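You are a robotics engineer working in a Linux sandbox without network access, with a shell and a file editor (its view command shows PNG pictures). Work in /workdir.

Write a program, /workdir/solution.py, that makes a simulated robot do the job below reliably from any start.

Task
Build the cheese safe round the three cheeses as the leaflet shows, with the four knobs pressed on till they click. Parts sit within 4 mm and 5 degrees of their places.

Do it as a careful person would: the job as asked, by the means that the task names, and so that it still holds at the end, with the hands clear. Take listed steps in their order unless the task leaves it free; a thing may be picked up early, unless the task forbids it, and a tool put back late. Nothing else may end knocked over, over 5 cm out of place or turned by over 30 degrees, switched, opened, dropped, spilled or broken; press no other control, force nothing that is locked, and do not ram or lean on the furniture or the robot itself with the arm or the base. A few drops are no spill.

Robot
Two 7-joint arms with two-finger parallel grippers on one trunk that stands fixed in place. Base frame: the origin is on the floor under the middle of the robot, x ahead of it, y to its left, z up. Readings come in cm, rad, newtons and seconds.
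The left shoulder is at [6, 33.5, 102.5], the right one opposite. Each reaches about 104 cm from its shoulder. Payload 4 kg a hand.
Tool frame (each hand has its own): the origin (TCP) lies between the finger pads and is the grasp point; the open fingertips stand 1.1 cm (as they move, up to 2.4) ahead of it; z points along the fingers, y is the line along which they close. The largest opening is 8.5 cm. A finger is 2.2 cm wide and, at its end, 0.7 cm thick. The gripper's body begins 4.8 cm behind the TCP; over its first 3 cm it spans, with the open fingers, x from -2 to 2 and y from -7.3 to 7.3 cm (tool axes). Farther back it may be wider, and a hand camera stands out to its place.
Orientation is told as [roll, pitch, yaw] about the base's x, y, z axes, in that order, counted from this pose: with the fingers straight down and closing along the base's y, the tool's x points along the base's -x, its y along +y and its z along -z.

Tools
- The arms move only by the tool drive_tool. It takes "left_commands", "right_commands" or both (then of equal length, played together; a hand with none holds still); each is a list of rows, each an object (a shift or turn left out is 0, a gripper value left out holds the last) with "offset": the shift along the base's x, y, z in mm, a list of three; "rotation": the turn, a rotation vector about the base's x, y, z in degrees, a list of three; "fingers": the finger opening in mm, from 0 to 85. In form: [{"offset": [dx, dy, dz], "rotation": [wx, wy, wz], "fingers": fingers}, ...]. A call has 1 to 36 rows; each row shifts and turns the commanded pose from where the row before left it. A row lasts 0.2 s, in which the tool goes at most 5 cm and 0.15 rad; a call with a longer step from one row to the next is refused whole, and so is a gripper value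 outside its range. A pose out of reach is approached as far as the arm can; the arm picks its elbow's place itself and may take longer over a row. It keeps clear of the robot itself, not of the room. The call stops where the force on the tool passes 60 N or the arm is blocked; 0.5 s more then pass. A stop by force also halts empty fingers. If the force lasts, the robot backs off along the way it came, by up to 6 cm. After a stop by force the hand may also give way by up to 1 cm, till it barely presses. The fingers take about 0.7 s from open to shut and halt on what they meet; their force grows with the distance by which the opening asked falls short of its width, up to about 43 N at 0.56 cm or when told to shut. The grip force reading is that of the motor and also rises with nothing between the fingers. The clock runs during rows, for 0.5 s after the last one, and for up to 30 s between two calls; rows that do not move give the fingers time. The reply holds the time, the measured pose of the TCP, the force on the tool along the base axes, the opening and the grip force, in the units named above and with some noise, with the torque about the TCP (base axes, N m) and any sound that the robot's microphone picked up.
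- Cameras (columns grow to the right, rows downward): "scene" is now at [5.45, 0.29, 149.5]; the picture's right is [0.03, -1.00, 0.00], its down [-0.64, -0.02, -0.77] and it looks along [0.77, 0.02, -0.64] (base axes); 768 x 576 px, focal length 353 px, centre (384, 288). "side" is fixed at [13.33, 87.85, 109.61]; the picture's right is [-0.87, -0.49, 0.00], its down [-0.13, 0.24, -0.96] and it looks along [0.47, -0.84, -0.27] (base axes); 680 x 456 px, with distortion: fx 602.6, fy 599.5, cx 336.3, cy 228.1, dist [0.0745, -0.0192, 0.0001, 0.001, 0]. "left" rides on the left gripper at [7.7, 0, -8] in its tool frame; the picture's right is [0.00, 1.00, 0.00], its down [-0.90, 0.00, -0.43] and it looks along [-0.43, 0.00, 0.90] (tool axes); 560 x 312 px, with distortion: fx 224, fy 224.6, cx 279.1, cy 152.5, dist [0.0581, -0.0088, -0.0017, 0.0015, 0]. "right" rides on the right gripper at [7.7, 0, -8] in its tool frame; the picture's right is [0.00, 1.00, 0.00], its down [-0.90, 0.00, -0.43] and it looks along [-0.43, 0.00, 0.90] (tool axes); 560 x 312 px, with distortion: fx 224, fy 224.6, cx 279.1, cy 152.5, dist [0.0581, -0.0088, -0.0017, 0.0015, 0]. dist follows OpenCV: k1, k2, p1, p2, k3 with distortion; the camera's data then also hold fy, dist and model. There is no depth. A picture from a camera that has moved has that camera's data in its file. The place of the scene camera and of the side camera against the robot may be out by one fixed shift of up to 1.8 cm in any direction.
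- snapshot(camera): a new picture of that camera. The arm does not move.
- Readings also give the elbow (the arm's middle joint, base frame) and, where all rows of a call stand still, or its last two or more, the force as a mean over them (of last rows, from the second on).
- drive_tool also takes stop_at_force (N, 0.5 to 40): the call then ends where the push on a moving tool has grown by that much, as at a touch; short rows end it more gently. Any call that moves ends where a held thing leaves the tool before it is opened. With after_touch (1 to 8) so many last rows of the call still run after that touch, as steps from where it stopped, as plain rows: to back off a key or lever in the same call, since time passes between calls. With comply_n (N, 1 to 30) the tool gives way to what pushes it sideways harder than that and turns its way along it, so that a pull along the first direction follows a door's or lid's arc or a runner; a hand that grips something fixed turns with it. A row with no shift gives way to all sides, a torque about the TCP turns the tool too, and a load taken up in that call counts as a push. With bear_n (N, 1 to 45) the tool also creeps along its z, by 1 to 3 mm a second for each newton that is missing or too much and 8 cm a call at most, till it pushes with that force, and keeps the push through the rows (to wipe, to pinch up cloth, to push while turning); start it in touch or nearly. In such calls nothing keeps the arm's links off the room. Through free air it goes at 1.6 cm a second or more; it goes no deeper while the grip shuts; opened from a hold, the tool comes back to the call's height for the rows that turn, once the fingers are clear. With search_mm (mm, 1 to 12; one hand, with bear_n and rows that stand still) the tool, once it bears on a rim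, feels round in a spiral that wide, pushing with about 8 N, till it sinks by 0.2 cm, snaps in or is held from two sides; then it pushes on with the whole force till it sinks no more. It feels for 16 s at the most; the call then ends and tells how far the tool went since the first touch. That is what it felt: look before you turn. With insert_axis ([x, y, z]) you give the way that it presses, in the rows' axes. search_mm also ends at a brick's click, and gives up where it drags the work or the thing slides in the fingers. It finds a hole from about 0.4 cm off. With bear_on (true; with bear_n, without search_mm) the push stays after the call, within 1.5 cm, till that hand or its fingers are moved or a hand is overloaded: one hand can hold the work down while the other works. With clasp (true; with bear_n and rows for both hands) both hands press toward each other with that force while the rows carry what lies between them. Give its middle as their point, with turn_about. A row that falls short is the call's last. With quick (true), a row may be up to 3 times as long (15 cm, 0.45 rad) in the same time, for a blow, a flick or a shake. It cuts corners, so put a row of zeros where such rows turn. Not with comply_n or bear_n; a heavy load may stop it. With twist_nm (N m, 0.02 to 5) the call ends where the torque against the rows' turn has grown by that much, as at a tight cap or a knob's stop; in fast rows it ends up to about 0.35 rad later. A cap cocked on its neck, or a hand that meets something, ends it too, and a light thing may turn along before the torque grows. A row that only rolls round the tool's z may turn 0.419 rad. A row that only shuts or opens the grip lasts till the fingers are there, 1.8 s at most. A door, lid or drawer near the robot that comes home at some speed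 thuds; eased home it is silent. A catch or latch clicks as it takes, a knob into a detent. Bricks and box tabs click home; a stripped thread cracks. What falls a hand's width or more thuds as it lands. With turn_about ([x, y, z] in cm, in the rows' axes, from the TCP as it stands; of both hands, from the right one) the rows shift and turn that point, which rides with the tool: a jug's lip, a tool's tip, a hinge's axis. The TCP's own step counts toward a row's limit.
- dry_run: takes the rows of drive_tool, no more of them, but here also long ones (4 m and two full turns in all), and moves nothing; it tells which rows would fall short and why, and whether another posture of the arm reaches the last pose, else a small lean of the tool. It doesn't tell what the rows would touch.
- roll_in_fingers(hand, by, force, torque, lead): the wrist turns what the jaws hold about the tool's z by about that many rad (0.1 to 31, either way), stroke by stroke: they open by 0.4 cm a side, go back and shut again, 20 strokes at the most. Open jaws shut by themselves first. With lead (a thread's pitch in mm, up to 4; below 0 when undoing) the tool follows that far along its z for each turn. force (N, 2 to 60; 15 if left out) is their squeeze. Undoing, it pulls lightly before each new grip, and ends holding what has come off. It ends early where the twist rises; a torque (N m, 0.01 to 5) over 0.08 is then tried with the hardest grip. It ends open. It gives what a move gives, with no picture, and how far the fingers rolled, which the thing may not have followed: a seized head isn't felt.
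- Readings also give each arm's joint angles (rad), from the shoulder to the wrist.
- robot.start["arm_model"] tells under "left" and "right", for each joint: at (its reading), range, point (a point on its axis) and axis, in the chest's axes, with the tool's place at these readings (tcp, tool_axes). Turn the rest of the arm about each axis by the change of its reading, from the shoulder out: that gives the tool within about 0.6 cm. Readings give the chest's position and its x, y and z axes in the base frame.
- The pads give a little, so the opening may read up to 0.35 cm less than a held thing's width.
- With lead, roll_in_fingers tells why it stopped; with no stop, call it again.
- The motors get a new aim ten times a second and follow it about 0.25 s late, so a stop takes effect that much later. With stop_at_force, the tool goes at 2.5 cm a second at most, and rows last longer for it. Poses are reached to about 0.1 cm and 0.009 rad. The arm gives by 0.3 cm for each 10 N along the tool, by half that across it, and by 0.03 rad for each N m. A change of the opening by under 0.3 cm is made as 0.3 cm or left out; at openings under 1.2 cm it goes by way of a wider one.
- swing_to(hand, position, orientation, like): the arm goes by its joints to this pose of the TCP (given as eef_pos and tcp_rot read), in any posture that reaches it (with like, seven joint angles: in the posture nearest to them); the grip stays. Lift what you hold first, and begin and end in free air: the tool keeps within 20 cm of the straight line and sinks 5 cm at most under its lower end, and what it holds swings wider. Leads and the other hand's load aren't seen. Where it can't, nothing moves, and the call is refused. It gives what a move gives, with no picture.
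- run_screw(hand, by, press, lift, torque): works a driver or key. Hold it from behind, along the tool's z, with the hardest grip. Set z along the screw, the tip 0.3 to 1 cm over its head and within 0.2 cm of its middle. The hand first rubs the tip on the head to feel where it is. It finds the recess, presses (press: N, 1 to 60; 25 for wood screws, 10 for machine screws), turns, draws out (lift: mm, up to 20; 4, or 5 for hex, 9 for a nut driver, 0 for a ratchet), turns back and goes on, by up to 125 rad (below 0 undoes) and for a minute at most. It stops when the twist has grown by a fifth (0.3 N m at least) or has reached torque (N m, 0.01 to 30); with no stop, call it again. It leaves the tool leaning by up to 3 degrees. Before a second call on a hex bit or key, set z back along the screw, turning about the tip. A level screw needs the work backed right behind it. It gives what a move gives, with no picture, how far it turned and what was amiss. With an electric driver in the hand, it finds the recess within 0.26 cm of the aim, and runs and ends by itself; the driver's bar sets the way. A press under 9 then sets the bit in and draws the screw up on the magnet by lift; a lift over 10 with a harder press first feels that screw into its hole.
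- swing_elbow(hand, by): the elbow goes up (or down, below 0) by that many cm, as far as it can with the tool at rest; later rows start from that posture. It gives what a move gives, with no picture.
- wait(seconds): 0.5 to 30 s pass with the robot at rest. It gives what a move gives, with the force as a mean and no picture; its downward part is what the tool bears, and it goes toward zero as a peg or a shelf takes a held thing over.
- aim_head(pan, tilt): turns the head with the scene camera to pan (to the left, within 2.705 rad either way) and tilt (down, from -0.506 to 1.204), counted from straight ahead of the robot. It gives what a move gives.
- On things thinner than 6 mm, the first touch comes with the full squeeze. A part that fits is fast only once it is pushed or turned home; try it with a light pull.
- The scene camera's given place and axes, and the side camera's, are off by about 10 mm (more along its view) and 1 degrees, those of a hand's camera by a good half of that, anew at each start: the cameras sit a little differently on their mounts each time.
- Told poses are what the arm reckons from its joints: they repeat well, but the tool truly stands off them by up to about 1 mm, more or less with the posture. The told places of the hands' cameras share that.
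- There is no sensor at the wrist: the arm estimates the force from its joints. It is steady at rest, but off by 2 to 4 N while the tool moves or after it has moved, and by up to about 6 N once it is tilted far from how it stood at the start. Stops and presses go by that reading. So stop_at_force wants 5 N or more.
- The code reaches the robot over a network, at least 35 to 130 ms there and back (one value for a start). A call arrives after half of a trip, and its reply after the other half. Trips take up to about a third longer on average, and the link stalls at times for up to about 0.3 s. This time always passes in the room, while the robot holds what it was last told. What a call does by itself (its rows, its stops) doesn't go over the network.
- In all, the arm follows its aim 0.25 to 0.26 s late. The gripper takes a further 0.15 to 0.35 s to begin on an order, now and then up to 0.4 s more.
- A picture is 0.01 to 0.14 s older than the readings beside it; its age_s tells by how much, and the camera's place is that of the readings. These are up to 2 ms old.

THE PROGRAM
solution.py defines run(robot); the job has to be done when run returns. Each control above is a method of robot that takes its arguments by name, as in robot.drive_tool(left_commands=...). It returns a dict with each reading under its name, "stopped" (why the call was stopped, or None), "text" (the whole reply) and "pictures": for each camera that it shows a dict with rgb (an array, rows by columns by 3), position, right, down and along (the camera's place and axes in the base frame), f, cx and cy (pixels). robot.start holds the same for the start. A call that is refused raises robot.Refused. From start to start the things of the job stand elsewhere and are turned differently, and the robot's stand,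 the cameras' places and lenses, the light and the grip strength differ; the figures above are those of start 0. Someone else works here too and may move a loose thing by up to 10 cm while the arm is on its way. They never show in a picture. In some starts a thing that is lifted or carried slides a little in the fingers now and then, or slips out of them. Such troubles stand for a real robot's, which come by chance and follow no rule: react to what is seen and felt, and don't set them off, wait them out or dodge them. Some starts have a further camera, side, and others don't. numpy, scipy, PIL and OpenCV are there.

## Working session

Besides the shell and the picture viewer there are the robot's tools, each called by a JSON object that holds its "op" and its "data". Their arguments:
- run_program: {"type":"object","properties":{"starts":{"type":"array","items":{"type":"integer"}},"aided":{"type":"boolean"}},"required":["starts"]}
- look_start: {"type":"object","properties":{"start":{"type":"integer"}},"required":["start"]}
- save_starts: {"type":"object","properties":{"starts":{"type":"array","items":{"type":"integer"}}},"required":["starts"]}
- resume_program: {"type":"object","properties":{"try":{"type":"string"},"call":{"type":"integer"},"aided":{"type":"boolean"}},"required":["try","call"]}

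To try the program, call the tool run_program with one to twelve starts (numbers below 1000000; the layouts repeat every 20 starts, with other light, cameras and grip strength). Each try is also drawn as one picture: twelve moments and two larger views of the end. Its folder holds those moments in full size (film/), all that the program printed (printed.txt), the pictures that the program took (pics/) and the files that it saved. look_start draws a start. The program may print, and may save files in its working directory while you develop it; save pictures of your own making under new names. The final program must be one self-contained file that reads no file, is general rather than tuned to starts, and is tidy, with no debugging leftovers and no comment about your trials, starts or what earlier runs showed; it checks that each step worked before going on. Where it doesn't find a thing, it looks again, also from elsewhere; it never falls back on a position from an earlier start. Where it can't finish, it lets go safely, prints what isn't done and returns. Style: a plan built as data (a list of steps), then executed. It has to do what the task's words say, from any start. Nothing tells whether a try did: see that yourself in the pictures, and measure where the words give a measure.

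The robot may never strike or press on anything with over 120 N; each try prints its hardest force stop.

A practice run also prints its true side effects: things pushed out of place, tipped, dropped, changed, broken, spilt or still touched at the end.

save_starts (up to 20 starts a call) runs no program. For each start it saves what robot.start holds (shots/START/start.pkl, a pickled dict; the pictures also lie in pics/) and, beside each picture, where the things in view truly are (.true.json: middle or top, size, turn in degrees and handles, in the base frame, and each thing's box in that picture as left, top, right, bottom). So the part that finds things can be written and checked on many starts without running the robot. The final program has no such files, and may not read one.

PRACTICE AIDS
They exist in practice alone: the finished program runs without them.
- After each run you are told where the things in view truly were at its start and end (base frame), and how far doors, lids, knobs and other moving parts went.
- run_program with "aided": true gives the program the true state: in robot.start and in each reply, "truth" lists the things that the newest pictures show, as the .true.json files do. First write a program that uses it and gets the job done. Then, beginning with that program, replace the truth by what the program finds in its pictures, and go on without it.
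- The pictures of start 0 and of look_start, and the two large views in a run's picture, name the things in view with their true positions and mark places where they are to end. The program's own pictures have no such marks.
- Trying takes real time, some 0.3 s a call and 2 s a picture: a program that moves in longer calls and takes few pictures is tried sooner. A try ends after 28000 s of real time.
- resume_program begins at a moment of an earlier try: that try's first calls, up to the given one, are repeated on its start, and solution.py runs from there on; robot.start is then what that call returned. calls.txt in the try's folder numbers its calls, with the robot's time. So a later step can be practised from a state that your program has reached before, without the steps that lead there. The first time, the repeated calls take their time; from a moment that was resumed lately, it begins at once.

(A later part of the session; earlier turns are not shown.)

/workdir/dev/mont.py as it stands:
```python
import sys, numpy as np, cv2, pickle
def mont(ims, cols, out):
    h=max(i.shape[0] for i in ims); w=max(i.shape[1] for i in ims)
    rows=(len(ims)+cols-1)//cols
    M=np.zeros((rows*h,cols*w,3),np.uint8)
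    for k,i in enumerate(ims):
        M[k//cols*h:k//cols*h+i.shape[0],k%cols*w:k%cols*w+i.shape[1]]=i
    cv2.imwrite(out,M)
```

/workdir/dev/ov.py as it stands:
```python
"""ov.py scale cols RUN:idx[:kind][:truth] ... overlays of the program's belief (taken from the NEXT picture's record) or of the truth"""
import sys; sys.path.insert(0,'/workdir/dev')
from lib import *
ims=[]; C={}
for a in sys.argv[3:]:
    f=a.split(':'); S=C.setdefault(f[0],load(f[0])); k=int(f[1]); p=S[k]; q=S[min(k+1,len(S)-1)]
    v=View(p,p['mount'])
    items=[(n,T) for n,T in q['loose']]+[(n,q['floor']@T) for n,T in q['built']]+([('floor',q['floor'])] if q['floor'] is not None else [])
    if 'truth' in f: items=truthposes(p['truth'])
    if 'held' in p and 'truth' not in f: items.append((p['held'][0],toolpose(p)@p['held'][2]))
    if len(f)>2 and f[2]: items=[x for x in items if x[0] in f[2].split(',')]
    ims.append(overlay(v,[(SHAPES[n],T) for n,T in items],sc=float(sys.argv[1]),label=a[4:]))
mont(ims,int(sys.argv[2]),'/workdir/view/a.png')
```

```bash
cd /workdir && grep " S12\|: 12}" runs/033*/log.txt | tail -7 | cut -c1-150;  python3 dev/ov.py 1.15 3 033:15:none 033:16:none 033:17:none 033:23:none 033:24:none 033:25:none
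```

```text
    #755 t984 r {'stop_at_force': 12} [40.14, -27.44, 77.31] F [-2.0, 0.2, 0.5] w 3.8 0.0  
    #801 t1043 r {'stop_at_force': 12} [39.77, -26.29, 78.58] F [-0.8, 0.0, -1.9] w 3.84 0.0 stopped in row 6 (right hand): the force on the tool chan
    #812 t1056 r {'stop_at_force': 12} [39.64, -26.3, 78.56] F [0.0, -0.1, -1.7] w 3.88 0.0 stopped in row 6 (right hand): the force on the tool chang
    #824 t1069 r {'stop_at_force': 12} [39.74, -26.38, 78.54] F [-2.8, -0.1, -1.4] w 3.84 0.0 stopped in row 6 (right hand): the force on the tool cha
    #835 t1082 r {'stop_at_force': 12} [39.71, -26.34, 78.68] F [-0.6, 0.8, -0.3] w 3.88 0.1 stopped in row 5 (right hand): the force on the tool chan
    #846 t1094 r {'stop_at_force': 12} [39.72, -26.36, 78.64] F [-0.5, -0.1, -2.3] w 3.84 0.0 stopped in row 6 (right hand): the force on the tool cha
    #857 t1107 r {'stop_at_force': 12} [39.67, -26.37, 78.56] F [-0.2, 0.2, 0.2] w 3.84 0.1 stopped in row 6 (right hand): the force on the tool chang
```

View /workdir/view/a.png

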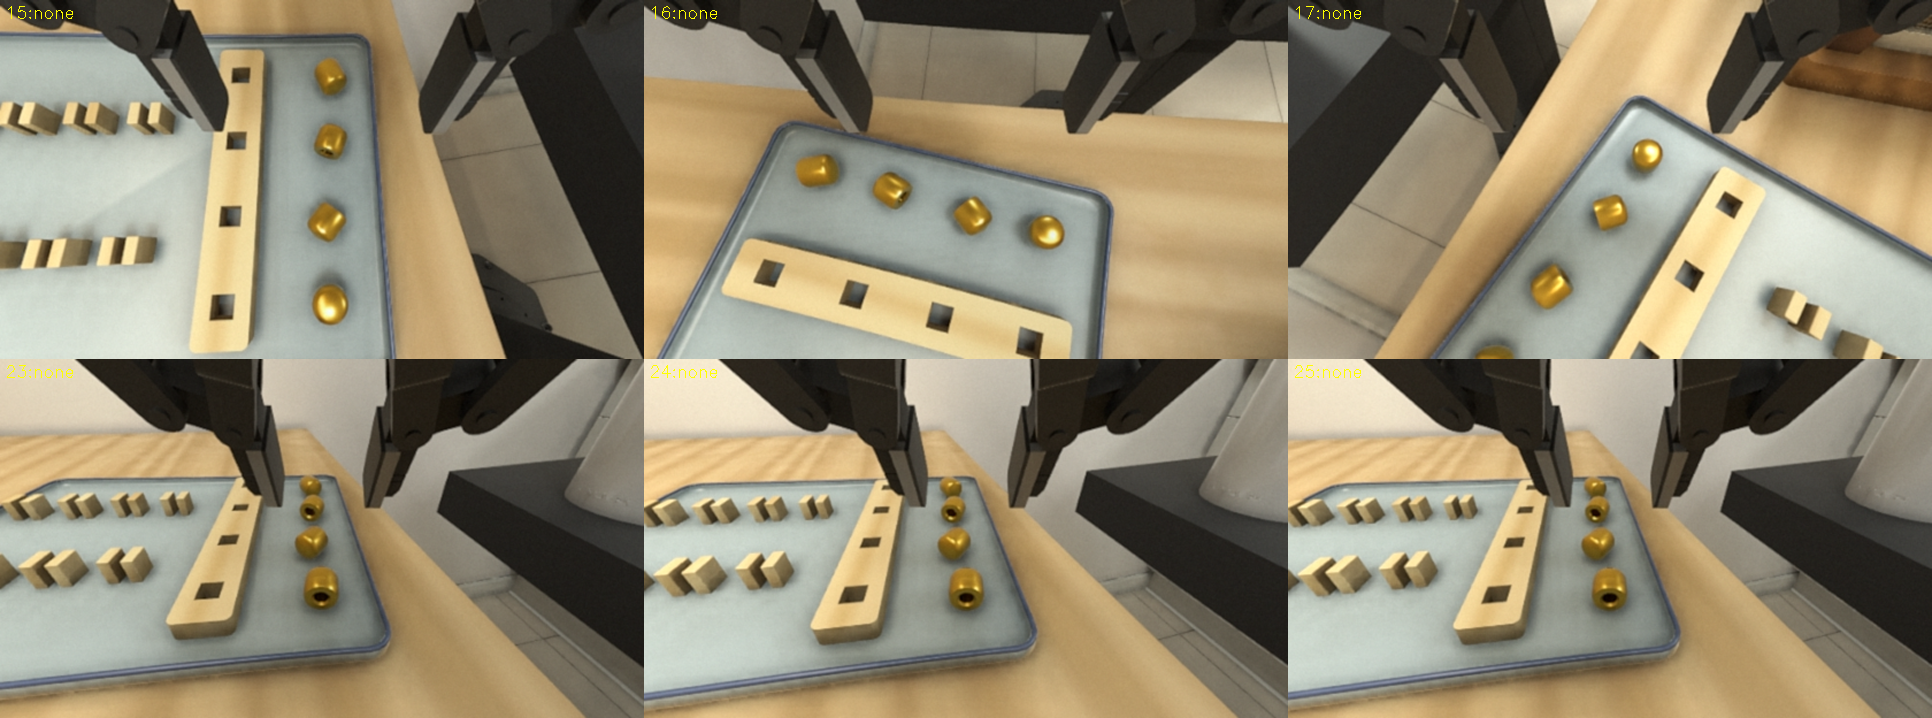

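```bash
cd /workdir && ls runs/033_start14/film | head -20; python3 - <<'E'
import cv2,glob,sys
sys.path.insert(0,'dev')
from mont import mont
F=sorted(glob.glob('runs/033_start14/film/*'))
ims=[cv2.imread(f) for f in F[8:12]]; print([i.shape for i in ims])
mont(ims,2,'view/a.png')
E
```

```text
00_780s.png
01_823s.png
02_823s.png
03_867s.png
04_914s.png
05_914s.png
06_962s.png
07_962s.png
08_1014s.png
09_1067s.png
10_1067s.png
11_1117s.png
[(400, 640, 3), (400, 640, 3), (400, 640, 3), (400, 640, 3)]
```

View /workdir/view/a.png

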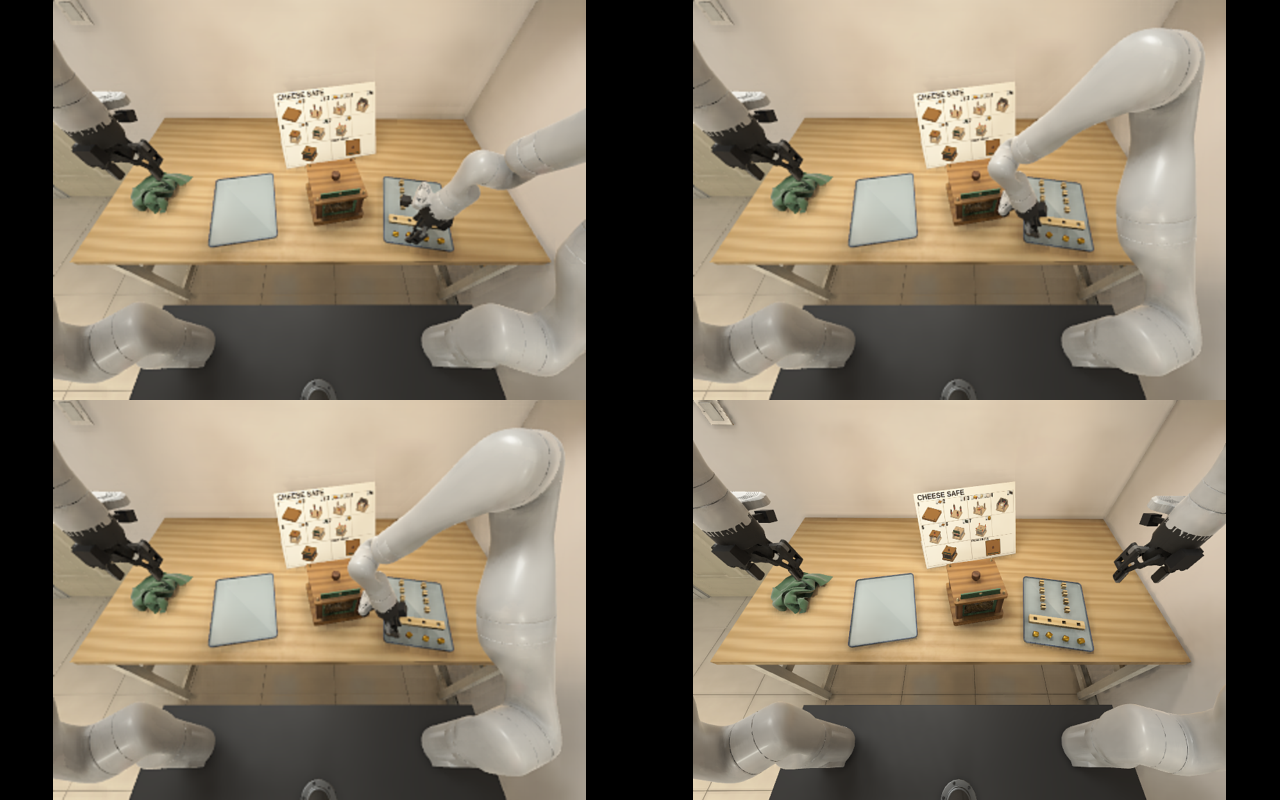

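```bash
cd /workdir; wc -l dev/src/*.py dev/hooks.py
```

```text
   87 dev/src/a_geometry.py
  141 dev/src/b_shapes.py
  209 dev/src/c_parts.py
  302 dev/src/d_vision.py
  226 dev/src/e_arm.py
  631 dev/src/f_job.py
   85 dev/src/g_plan.py
  109 dev/hooks.py
 1790 total
```

```bash
cd /workdir; cat dev/src/a_geometry.py dev/src/b_shapes.py dev/src/c_parts.py
```

```text
"""Builds the cheese safe round the three cheeses, as its leaflet shows.

Lengths are in cm and angles in degrees. A pose is a 4 x 4 matrix in the base frame.
"""
import copy
import itertools
from dataclasses import dataclass, replace
from functools import cache

import cv2
import numpy as np
from scipy.spatial import ConvexHull
from scipy.spatial.transform import Rotation


# ---------------------------------------------------------------- poses

def shift(x=0.0, y=0.0, z=0.0):
    pose = np.eye(4)
    pose[:3, 3] = x, y, z
    return pose


def turn(x=0.0, y=0.0, z=0.0):
    """The pose that turns by this rotation vector."""
    pose = np.eye(4)
    pose[:3, :3] = cv2.Rodrigues(np.radians([x, y, z]))[0]
    return pose


def nudge(six):
    return shift(*six[:3]) @ turn(*six[3:])


def inverse(pose):
    return np.linalg.inv(pose)


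def apply(pose, points):
    return np.asarray(points, float) @ pose[:3, :3].T + pose[:3, 3]


def rotation_vector(pose):
    return Rotation.from_matrix(pose[:3, :3]).as_rotvec(degrees=True)


def yaw_of(pose):
    """The direction of a pose's x, read from its y so that a lean about y leaves it alone."""
    return np.degrees(np.arctan2(-pose[0, 1], pose[1, 1]))


def at_level(pose, z):
    return shift(z=z - pose[2, 3]) @ pose


def wrap(angle, period=360):
    return (angle + period / 2) % period - period / 2


def apart(a, b):
    """The level distance between two poses."""
    return np.linalg.norm(a[:2, 3] - b[:2, 3])


def unit(vectors):
    return vectors / (np.linalg.norm(vectors, axis=-1, keepdims=True) + 1e-9)


def solve(residuals, spread, start=None, rounds=4):
    """Robust least squares, each unknown held to zero by its prior spread.

    The residuals are in units of their own error.
    """
    spread = np.asarray(spread, float)
    free = np.flatnonzero(spread)
    x = np.zeros(len(spread)) if start is None else start.copy()
    now = residuals(x)
    slopes = np.stack([(residuals(x + np.eye(len(x))[k] * 0.01) - now) / 0.01 for k in free], 1)
    prior = np.diag(spread[free] ** -2.0)
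    for k in range(rounds):
        scale = max(1.0, 1.5 * np.median(abs(now))) if k == 0 else 1.0
        weighted = slopes.T / (1 + (now / scale) ** 2)
        normal = weighted @ slopes + prior
        x[free] -= np.linalg.solve(normal, weighted @ now + prior @ x[free])
        now = residuals(x)
    return x


# ---------------------------------------------------------------- what the parts look like

def oblong(x, y, centre=(0, 0)):
    return np.array([(x, y), (-x, y), (-x, -y), (x, -y)]) / 2 + centre


def circle(radius, centre=(0, 0), count=24):
    angles = np.linspace(0, 2 * np.pi, count, endpoint=False)
    return radius * np.c_[np.cos(angles), np.sin(angles)] + centre


def rounded(side, radius):
    arcs = circle(radius, count=16)
    return np.array([corner + arcs[(4 * k + n) % 16]
                     for k, corner in enumerate(oblong(side - 2 * radius, side - 2 * radius))
                     for n in range(5)])


def at_height(outline, z):
    return np.c_[outline, np.full(len(outline), z)]


def along(path, step):
    """Evenly spaced points on a path, off its corners, and the path's direction at each."""
    legs = np.diff(path, axis=0)
    ends = np.r_[0, np.cumsum(np.linalg.norm(legs, axis=1))]
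    count = max(1, round(ends[-1] / step))
    places = (np.arange(count) + 0.5) * ends[-1] / count
    leg = np.searchsorted(ends, places) - 1
    return path[leg] + unit(legs[leg]) * (places - ends[leg])[:, None], unit(legs[leg])


class Shape:
    """Convex bodies that hide what lies behind them, with the edges and colours that they show."""

    def __init__(self, step=0.5):
        self.step, self.height = step, 0.0
        self.faces, self.clouds, self.lines, self.patches, self.telltales = [], [], [], [], []

    def body(self, corners):
        self.height = max(self.height, corners[:, 2].max())
        self.faces.append(np.unique(ConvexHull(corners).equations.round(5), axis=0))
        return self

    def block(self, outline, bottom, top):
        return self.body(np.r_[at_height(outline, bottom), at_height(outline, top)])

    def line(self, a, b, step=None):
        self.lines.append(along(np.array([a, b], float), step or self.step))
        return self

    def polygon(self, corners, step=None):
        for a, b in zip(corners, np.roll(corners, -1, 0)):
            self.line(a, b, step)
        return self

    def curve(self, path, step=None):
        self.lines.append(along(np.r_[path, path[:1]], step or self.step))
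        return self

    def uprights(self, outline, bottom, top, step=None):
        for x, y in outline:
            self.line((x, y, bottom), (x, y, top), step)
        return self

    def prism(self, outline, bottom, top):
        self.block(outline, bottom, top).uprights(outline, bottom, top)
        return self.polygon(at_height(outline, top)).polygon(at_height(outline, bottom))

    def turned(self, profile, centre=(0, 0), step=None):
        """A round body from its (radius, height) rings; its edge is its outline as seen."""
        rings = lambda count: np.concatenate([at_height(circle(r, centre, count), z) for r, z in profile])
        self.clouds.append((rings(36), step or self.step))
        return self.body(rings(12))

    def patch(self, colour, points, present=True):
        """Points where a colour shows, or where it must have ended."""
        self.patches.append((colour, np.asarray(points, float), present))
        return self

    def telltale(self, colour, points, present=True):
        """A patch that shows from some sides only, and tells which way round the shape is."""
        self.telltales.append((colour, np.asarray(points, float), present))
        return self

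    def moved(self, pose):
        """The same shape in another attitude."""
        shape = Shape(self.step)
        shape.faces = [faces @ inverse(pose) for faces in self.faces]
        shape.clouds = [(apply(pose, cloud), step) for cloud, step in self.clouds]
        shape.lines = [(apply(pose, points), directions @ pose[:3, :3].T) for points, directions in self.lines]
        shape.patches = [(colour, apply(pose, points), present) for colour, points, present in self.patches]
        shape.height = max(cloud[:, 2].max() for cloud, _ in shape.clouds)
        return shape

    def edges(self, eye):
        """Points on the edges, and their directions, for an eye in the shape's own frame."""
        lines = list(self.lines)
        for cloud, step in self.clouds:
            ahead = unit(cloud.mean(0) - eye)
            sideways = np.linalg.svd(ahead[None])[2][1:]
            flat = (cloud - eye) @ sideways.T / ((cloud - eye) @ ahead)[:, None]
            ring = cv2.convexHull(flat.astype(np.float32), returnPoints=False)[:, 0]
            lines.append(along(cloud[np.r_[ring, ring[0]]], step))
        return tuple(np.concatenate(column) for column in zip(*lines))

    def hides(self, eye, points, margin):
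        """Which points the bodies, grown by the margin, hide from the eye."""
        hidden = np.zeros(len(points), bool)
        for faces in self.faces:
            height = faces[:, :3] @ eye + faces[:, 3] - margin
            rate = (points - eye) @ faces[:, :3].T
            crossing = -height / np.where(abs(rate) < 1e-9, 1e-9, rate)
            enters = np.where(rate < 0, crossing, 0).max(1)
            leaves = np.where(rate >= 0, crossing, 1).min(1)
            hidden |= enters < np.minimum(leaves, 1)
        return hidden

    def holds(self, points, margin):
        """Whether any of the points lies within the margin of a body."""
        return any(((points @ faces[:, :3].T + faces[:, 3]).max(1) < margin).any() for faces in self.faces)


class Assembly:
    """Shapes fixed to each other. The last flat one among them lends its colours to a search."""

    def __init__(self, members):
        self.members = members
        shape, pose = max(members, key=lambda member: ("oak" in (p[0] for p in member[0].patches), member[1][2, 3]))
        self.patches = [(colour, apply(pose, points), present) for colour, points, present in shape.patches]

    def edges(self, eye):
        found = [(shape.edges(apply(inverse(pose), eye)), pose) for shape, pose in self.members]
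        return (np.concatenate([apply(pose, points) for (points, _), pose in found]),
                np.concatenate([directions @ pose[:3, :3].T for (_, directions), pose in found]))

    def hides(self, eye, points, margin):
        return np.any([shape.hides(apply(inverse(pose), eye), apply(inverse(pose), points), margin)
                       for shape, pose in self.members], 0)


# A part's frame has its origin under its middle and z up. In the safe, x points to the back
# and y to the left, as the robot sees it.

TABLE = 74.0
TRAY = TABLE + 0.4
FLOOR_HEIGHT = 2.6
SOCKETS = oblong(14.4, 14.4)
TENON, POST_TOP, PIN_TIP = 1.7, 11.7, 14.1
PIN = (0.6, 0.6)
ROOF_HOLES = oblong(15.6, 15.6)
ROOF_THICKNESS = 1.2


def floor_shape():
    outline = rounded(19.0, 0.9)
    shape = Shape(1.5).block(outline, 0, FLOOR_HEIGHT).curve(at_height(outline, FLOOR_HEIGHT))
    for centre in SOCKETS:
        shape.polygon(at_height(oblong(1.26, 1.26, centre), FLOOR_HEIGHT), 0.35)
    shape.patch("dark", at_height(SOCKETS, FLOOR_HEIGHT))
    return shape.patch("oak", at_height(np.r_[circle(7.5, count=4), circle(3.5, count=4)], FLOOR_HEIGHT))


def post_shape():
    """The pin stands toward +x and +y, the grooves face -x and -y."""
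    h, g, d = 1.1, 0.34, 0.5
    outline = np.array([(h, h), (-h, h), (-h, g), (-d, g), (-d, -g), (-h, -g), (-h, -h),
                        (-g, -h), (-g, -d), (g, -d), (g, -h), (h, -h)])
    body = oblong(2 * h, 2 * h)
    shape = Shape(0.4).block(body, TENON, POST_TOP).polygon(at_height(outline, POST_TOP))
    shape.uprights([c for c in outline if abs(c).max() == h], TENON, POST_TOP, 0.9)
    shape.polygon(at_height(body, TENON))
    shape.turned([(0.4, POST_TOP), (0.4, PIN_TIP - 0.4), (0.22, PIN_TIP)], PIN, 0.3)
    shape.patch("walnut", at_height([(0.75, -0.75), (-0.75, 0.75), (-0.75, -0.75), (-0.1, -0.1)], POST_TOP))
    return shape.patch("beech", [(*PIN, PIN_TIP - 0.9)])


def pane_shape(height, colour, depth):
    outline = oblong(0.48, 13.24)
    shape = Shape(0.8).block(outline, 0, height).uprights(outline, height - 6, height)
    shape.polygon(at_height(outline, height))
    for y in (-6.62, 6.62):
        shape.line((-0.2, y, height), (0.2, y, height), 0.08)
    shape.patch(colour, [(0, y, height - depth) for y in (-6, -3, 0, 3, 6)])
    return shape.patch(colour, [(0, y, height) for y in (-7.6, 7.6)], present=False)


def dome(radius, height, fillet):
    return [(radius - fillet * (1 - np.cos(a)), height - fillet * (1 - np.sin(a)))
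            for a in np.linspace(0, np.pi / 2, 5)]


def knob_shape():
    shape = Shape(0.22).turned([(0.92, 0), (1.03, 0.2)] + dome(1.05, 2.0, 0.55))
    return shape.patch("brass", at_height(circle(0.5, count=5), 1.0))


def roof_shape():
    outline = rounded(18.2, 0.8)
    shape = Shape(1.2).block(outline, 0, ROOF_THICKNESS).curve(at_height(outline, ROOF_THICKNESS))
    for centre in ROOF_HOLES:
        shape.curve(at_height(circle(0.48, centre), ROOF_THICKNESS), 0.3)
    shape.polygon(at_height(oblong(0.83, 13.6, (-7.2, 0)), ROOF_THICKNESS), 0.7)
    shape.turned([(1.2, 2.1), (1.49, 2.4)] + dome(1.49, 4.2, 0.45), step=0.5)
    shape.patch("oak", at_height(oblong(9, 11), ROOF_THICKNESS))
    return shape.patch("walnut", [(0, 0, 3)])


def camembert_shape():
    shape = Shape(0.4).turned([(2.62, 0), (2.69, 0.1)] + dome(2.69, 2.57, 0.2))
    shape.patch("white", at_height(circle(1.7, count=6), 2.5))
    return shape.patch("white", at_height(circle(3.8, count=8), 2.5), present=False)


def wedge_shape():
    """The tip points to -x."""
    outline = np.array([(-2.59, 0.21), (-2.59, -0.21)] +
                       [(2.59 - 0.23 * s * s, 1.78 * s) for s in np.linspace(-1, 1, 5)])
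    shape = Shape(0.35).block(outline, 0, 3.2).uprights(outline[[0, 1, 2, -1]], 0, 3.2, 0.6)
    shape.polygon(at_height(outline, 3.2)).polygon(at_height(outline, 0), 0.6)
    shape.patch("cream", [(-1.3, 0, 3.2), (-0.3, 0, 3.2), (0.7, 0, 3.2), (1.7, 0.7, 3.2), (1.7, -0.7, 3.2)])
    return shape.patch("cream", at_height(circle(3.8, count=8), 3.2), present=False)


def gouda_shape():
    """The waxed end points to +x."""
    outline = oblong(4.6, 2.8)
    shape = Shape(0.35).block(outline, 0, 2.6).uprights(outline, 0, 2.6, 0.6)
    shape.polygon(at_height(outline, 2.6)).polygon(at_height(outline, 0), 0.6)
    for end in (2.3, -2.3):
        shape.telltale("wax", [(end, y, z) for y in (-0.6, 0.6) for z in (1.0, 1.4)], present=end > 0)
    return shape.patch("yellow", at_height(oblong(3, 1.4), 2.6))


def pad_reach(opening):
    """How far the fingertips stand ahead of the TCP."""
    return np.sqrt(5.7 ** 2 - (opening / 2 - 0.5) ** 2) - 3.35


def finger_shape(opening):
    """The fingers and their links in the tool's frame, as far as the hand's camera sees them."""
    shape, tip, inner = Shape(), pad_reach(opening), opening / 2
    for side in (1, -1):
        shape.block(oblong(2.2, 1.4, (0, side * (inner + 0.85))), tip - 3.8, tip)
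        shape.block(oblong(3.9, 4.6, (0, side * (inner + 2.3))), -9, tip - 3.6)
    return shape


@cache
def hand_points(opening):
    """Points all over the hand, in the tool's frame."""
    tip, inner = pad_reach(opening), opening / 2
    knuckle = np.array([inner + 2.55, tip - 5.1])
    links = [((inner + 0.35, tip - 0.3), (inner + 0.7, tip - 0.9), 0.35, 1.1),
             ((inner + 0.7, tip - 0.9), (inner + 0.7, tip - 3.7), 0.7, 1.1),
             ((inner + 0.8, tip - 3.9), knuckle, 0.6, 1.4),
             (knuckle, (5.5 + 0.08 * opening, -6.4 - 0.27 * opening), 0.6, 1.4),
             ((inner + 0.75, tip - 4.45), (1.3, -7.7), 0.6, 2.0)]
    half = [(x, y, z) for a, b, radius, depth in links for centre in np.linspace(a, b, 6)
            for y, z in circle(radius, centre, 8) for x in np.linspace(-depth, depth, int(depth / 0.3) + 2)]
    for box in (((-5.5, 0, -12), (4, 4.5, -8)), ((6.3, 0, -11.7), (10, 1.3, -8))):
        half += itertools.product(*(np.linspace(a, b, int((b - a) / 0.9) + 2) for a, b in zip(*box)))
    wrist = [at_height(circle(4.7), z) for z in np.arange(-13, -32, -1.5)]
    return np.concatenate([half, np.array(half) * (1, -1, 1), *wrist])


LEANS = (0, 5, 10, 15, 20, 25, 30)


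@dataclass(frozen=True)
class Kind:
    """A kind of part, and how it is handled."""
    name: str
    shape: Shape
    hand: str
    count: int
    period: float           # the turn after which it looks the same; 0 if it is round
    yaw_step: float         # of the search
    hold: float = 0.0       # the height at which the pads take it
    bite: float = 0.0       # how far the fingertips reach below that
    width: float = 0.0      # between the pads
    headings: tuple = ()    # where on it the hand's camera may stand
    leans: tuple = LEANS    # how far the hand may raise its camera's side
    pitches: tuple = (0,)   # how far it may lean sideways to reach a thin part
    swings: tuple = ()      # how far a wide part may have swung between the pads when a corner of it caught
    ways: tuple = (0,)      # the turns in which it may be seated
    play: float = 1.8       # how much wider the fingers open round it
    soft: float = 0.0       # if a firm grip would dent it: the force that carries it, in newtons
    stands: float = 0.0     # how far it rises till it is free of what it stands in
    entry: float = 0.0      # the height over its seat at which it meets the safe
    glance: tuple = (0, 0, 7)   # from there: toward the camera, sideways and up, for the last look
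    wobble: float = 0.0     # how far it may lean where it stands
    fallen: bool = False    # whether this is how it lies after a fall

    @property
    def doubt(self):
        """How far off a first guess at a standing part may be."""
        return np.array([0.5, 0.5, 0.1, self.wobble, self.wobble, 4 * (self.period > 0)])

    @property
    def reach_over(self):
        """How far the fingertips reach below its top."""
        return self.shape.height - self.hold + self.bite

    def handle(self, pose):
        """The upright frame at the point where the pads take a part that has this pose."""
        return shift(*apply(pose, (0, 0, self.hold))) @ turn(z=yaw_of(pose))

    def sits(self, place, seen):
        """Whether it is seen on its seat. Only a cheese can stand a little off; the rest fit or don't."""
        off = inverse(self.handle(place)) @ self.handle(seen)
        return np.linalg.norm(off[:2, 3]) < (0.22 if self.soft else 0.6) and abs(off[2, 3]) < 0.45 and abs(yaw_of(off)) < 3

    def attitudes(self, about=0.0):
        return [turn(z=about + yaw) for yaw in np.arange(-self.period / 2, self.period / 2, self.yaw_step)] or [np.eye(4)]

    def grip(self, heading, lean):
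        """The tool in the part's frame. A leaning hand takes it higher, to keep its tips off the ground."""
        height = self.hold + min(np.sin(np.radians(abs(lean))), self.bite - 0.2)
        return hand_pose((0, 0, height), heading, lean) @ shift(z=self.bite - pad_reach(self.width))


def every(step):
    return tuple(range(0, 360, step))


FLOOR = Kind("floor", floor_shape(), "right", 1, 90, 4)
POST = Kind("post", post_shape(), "right", 4, 360, 15, hold=10.0, bite=1.5, width=2.2, headings=every(90),
            stands=2.2, entry=TENON, glance=(-1.5, 0, 2.5), wobble=2)
PANEL = Kind("panel", pane_shape(9.8, "ivory", 0.05), "right", 3, 180, 3, hold=9.2, bite=0.7, width=0.48,
             headings=(90, 270), pitches=(0, 3, -3, 6, -6, 9, -9), swings=(-21, -17, -13, -9, 9, 13, 17, 21),
             ways=(0, 180), play=1.2, stands=2.5, entry=10.0, glance=(0, 3.5, 3), wobble=2)
DOOR = replace(PANEL, name="door", shape=pane_shape(13.4, "green", 0.8), count=1, hold=12.7, bite=0.8, ways=(0,),
               play=1.8, entry=11.2, glance=(0, 3.5, 2), wobble=4)
KNOB = Kind("knob", knob_shape(), "right", 4, 0, 360, hold=1.1, bite=0.7, width=2.04, headings=every(45),
            ways=every(30), entry=1.2, glance=(-2.5, 0, 1.5))
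ROOF = Kind("roof", roof_shape(), "left", 1, 360, 4, hold=3.1, bite=1.1, width=2.98, headings=every(90),
            entry=2.4, glance=(0, 15, 1.5))
CAMEMBERT = Kind("camembert", camembert_shape(), "left", 1, 0, 360, hold=1.7, bite=0.8, width=5.3,
                 headings=every(45), ways=every(30), soft=1.6)
WEDGE = Kind("wedge", wedge_shape(), "left", 1, 360, 10, hold=1.9, bite=1.0, width=5.2, headings=(90, 270),
             soft=1.2)
GOUDA = Kind("gouda", gouda_shape(), "left", 1, 360, 10, hold=1.7, bite=0.8, width=2.8, headings=(0, 180),
             soft=1.2)
UPTURNED_KNOB = replace(KNOB, shape=KNOB.shape.moved(shift(z=2) @ turn(y=180)), hold=1.05, leans=(-30, 0, 42),
                        fallen=True)
LYING_KNOB = replace(UPTURNED_KNOB, shape=KNOB.shape.moved(shift(-1, 0, 1.05) @ turn(y=90)), period=360, yaw_step=20,
                     headings=every(90))
PARTS = (POST, KNOB, DOOR, PANEL, ROOF, GOUDA, CAMEMBERT, WEDGE)
```

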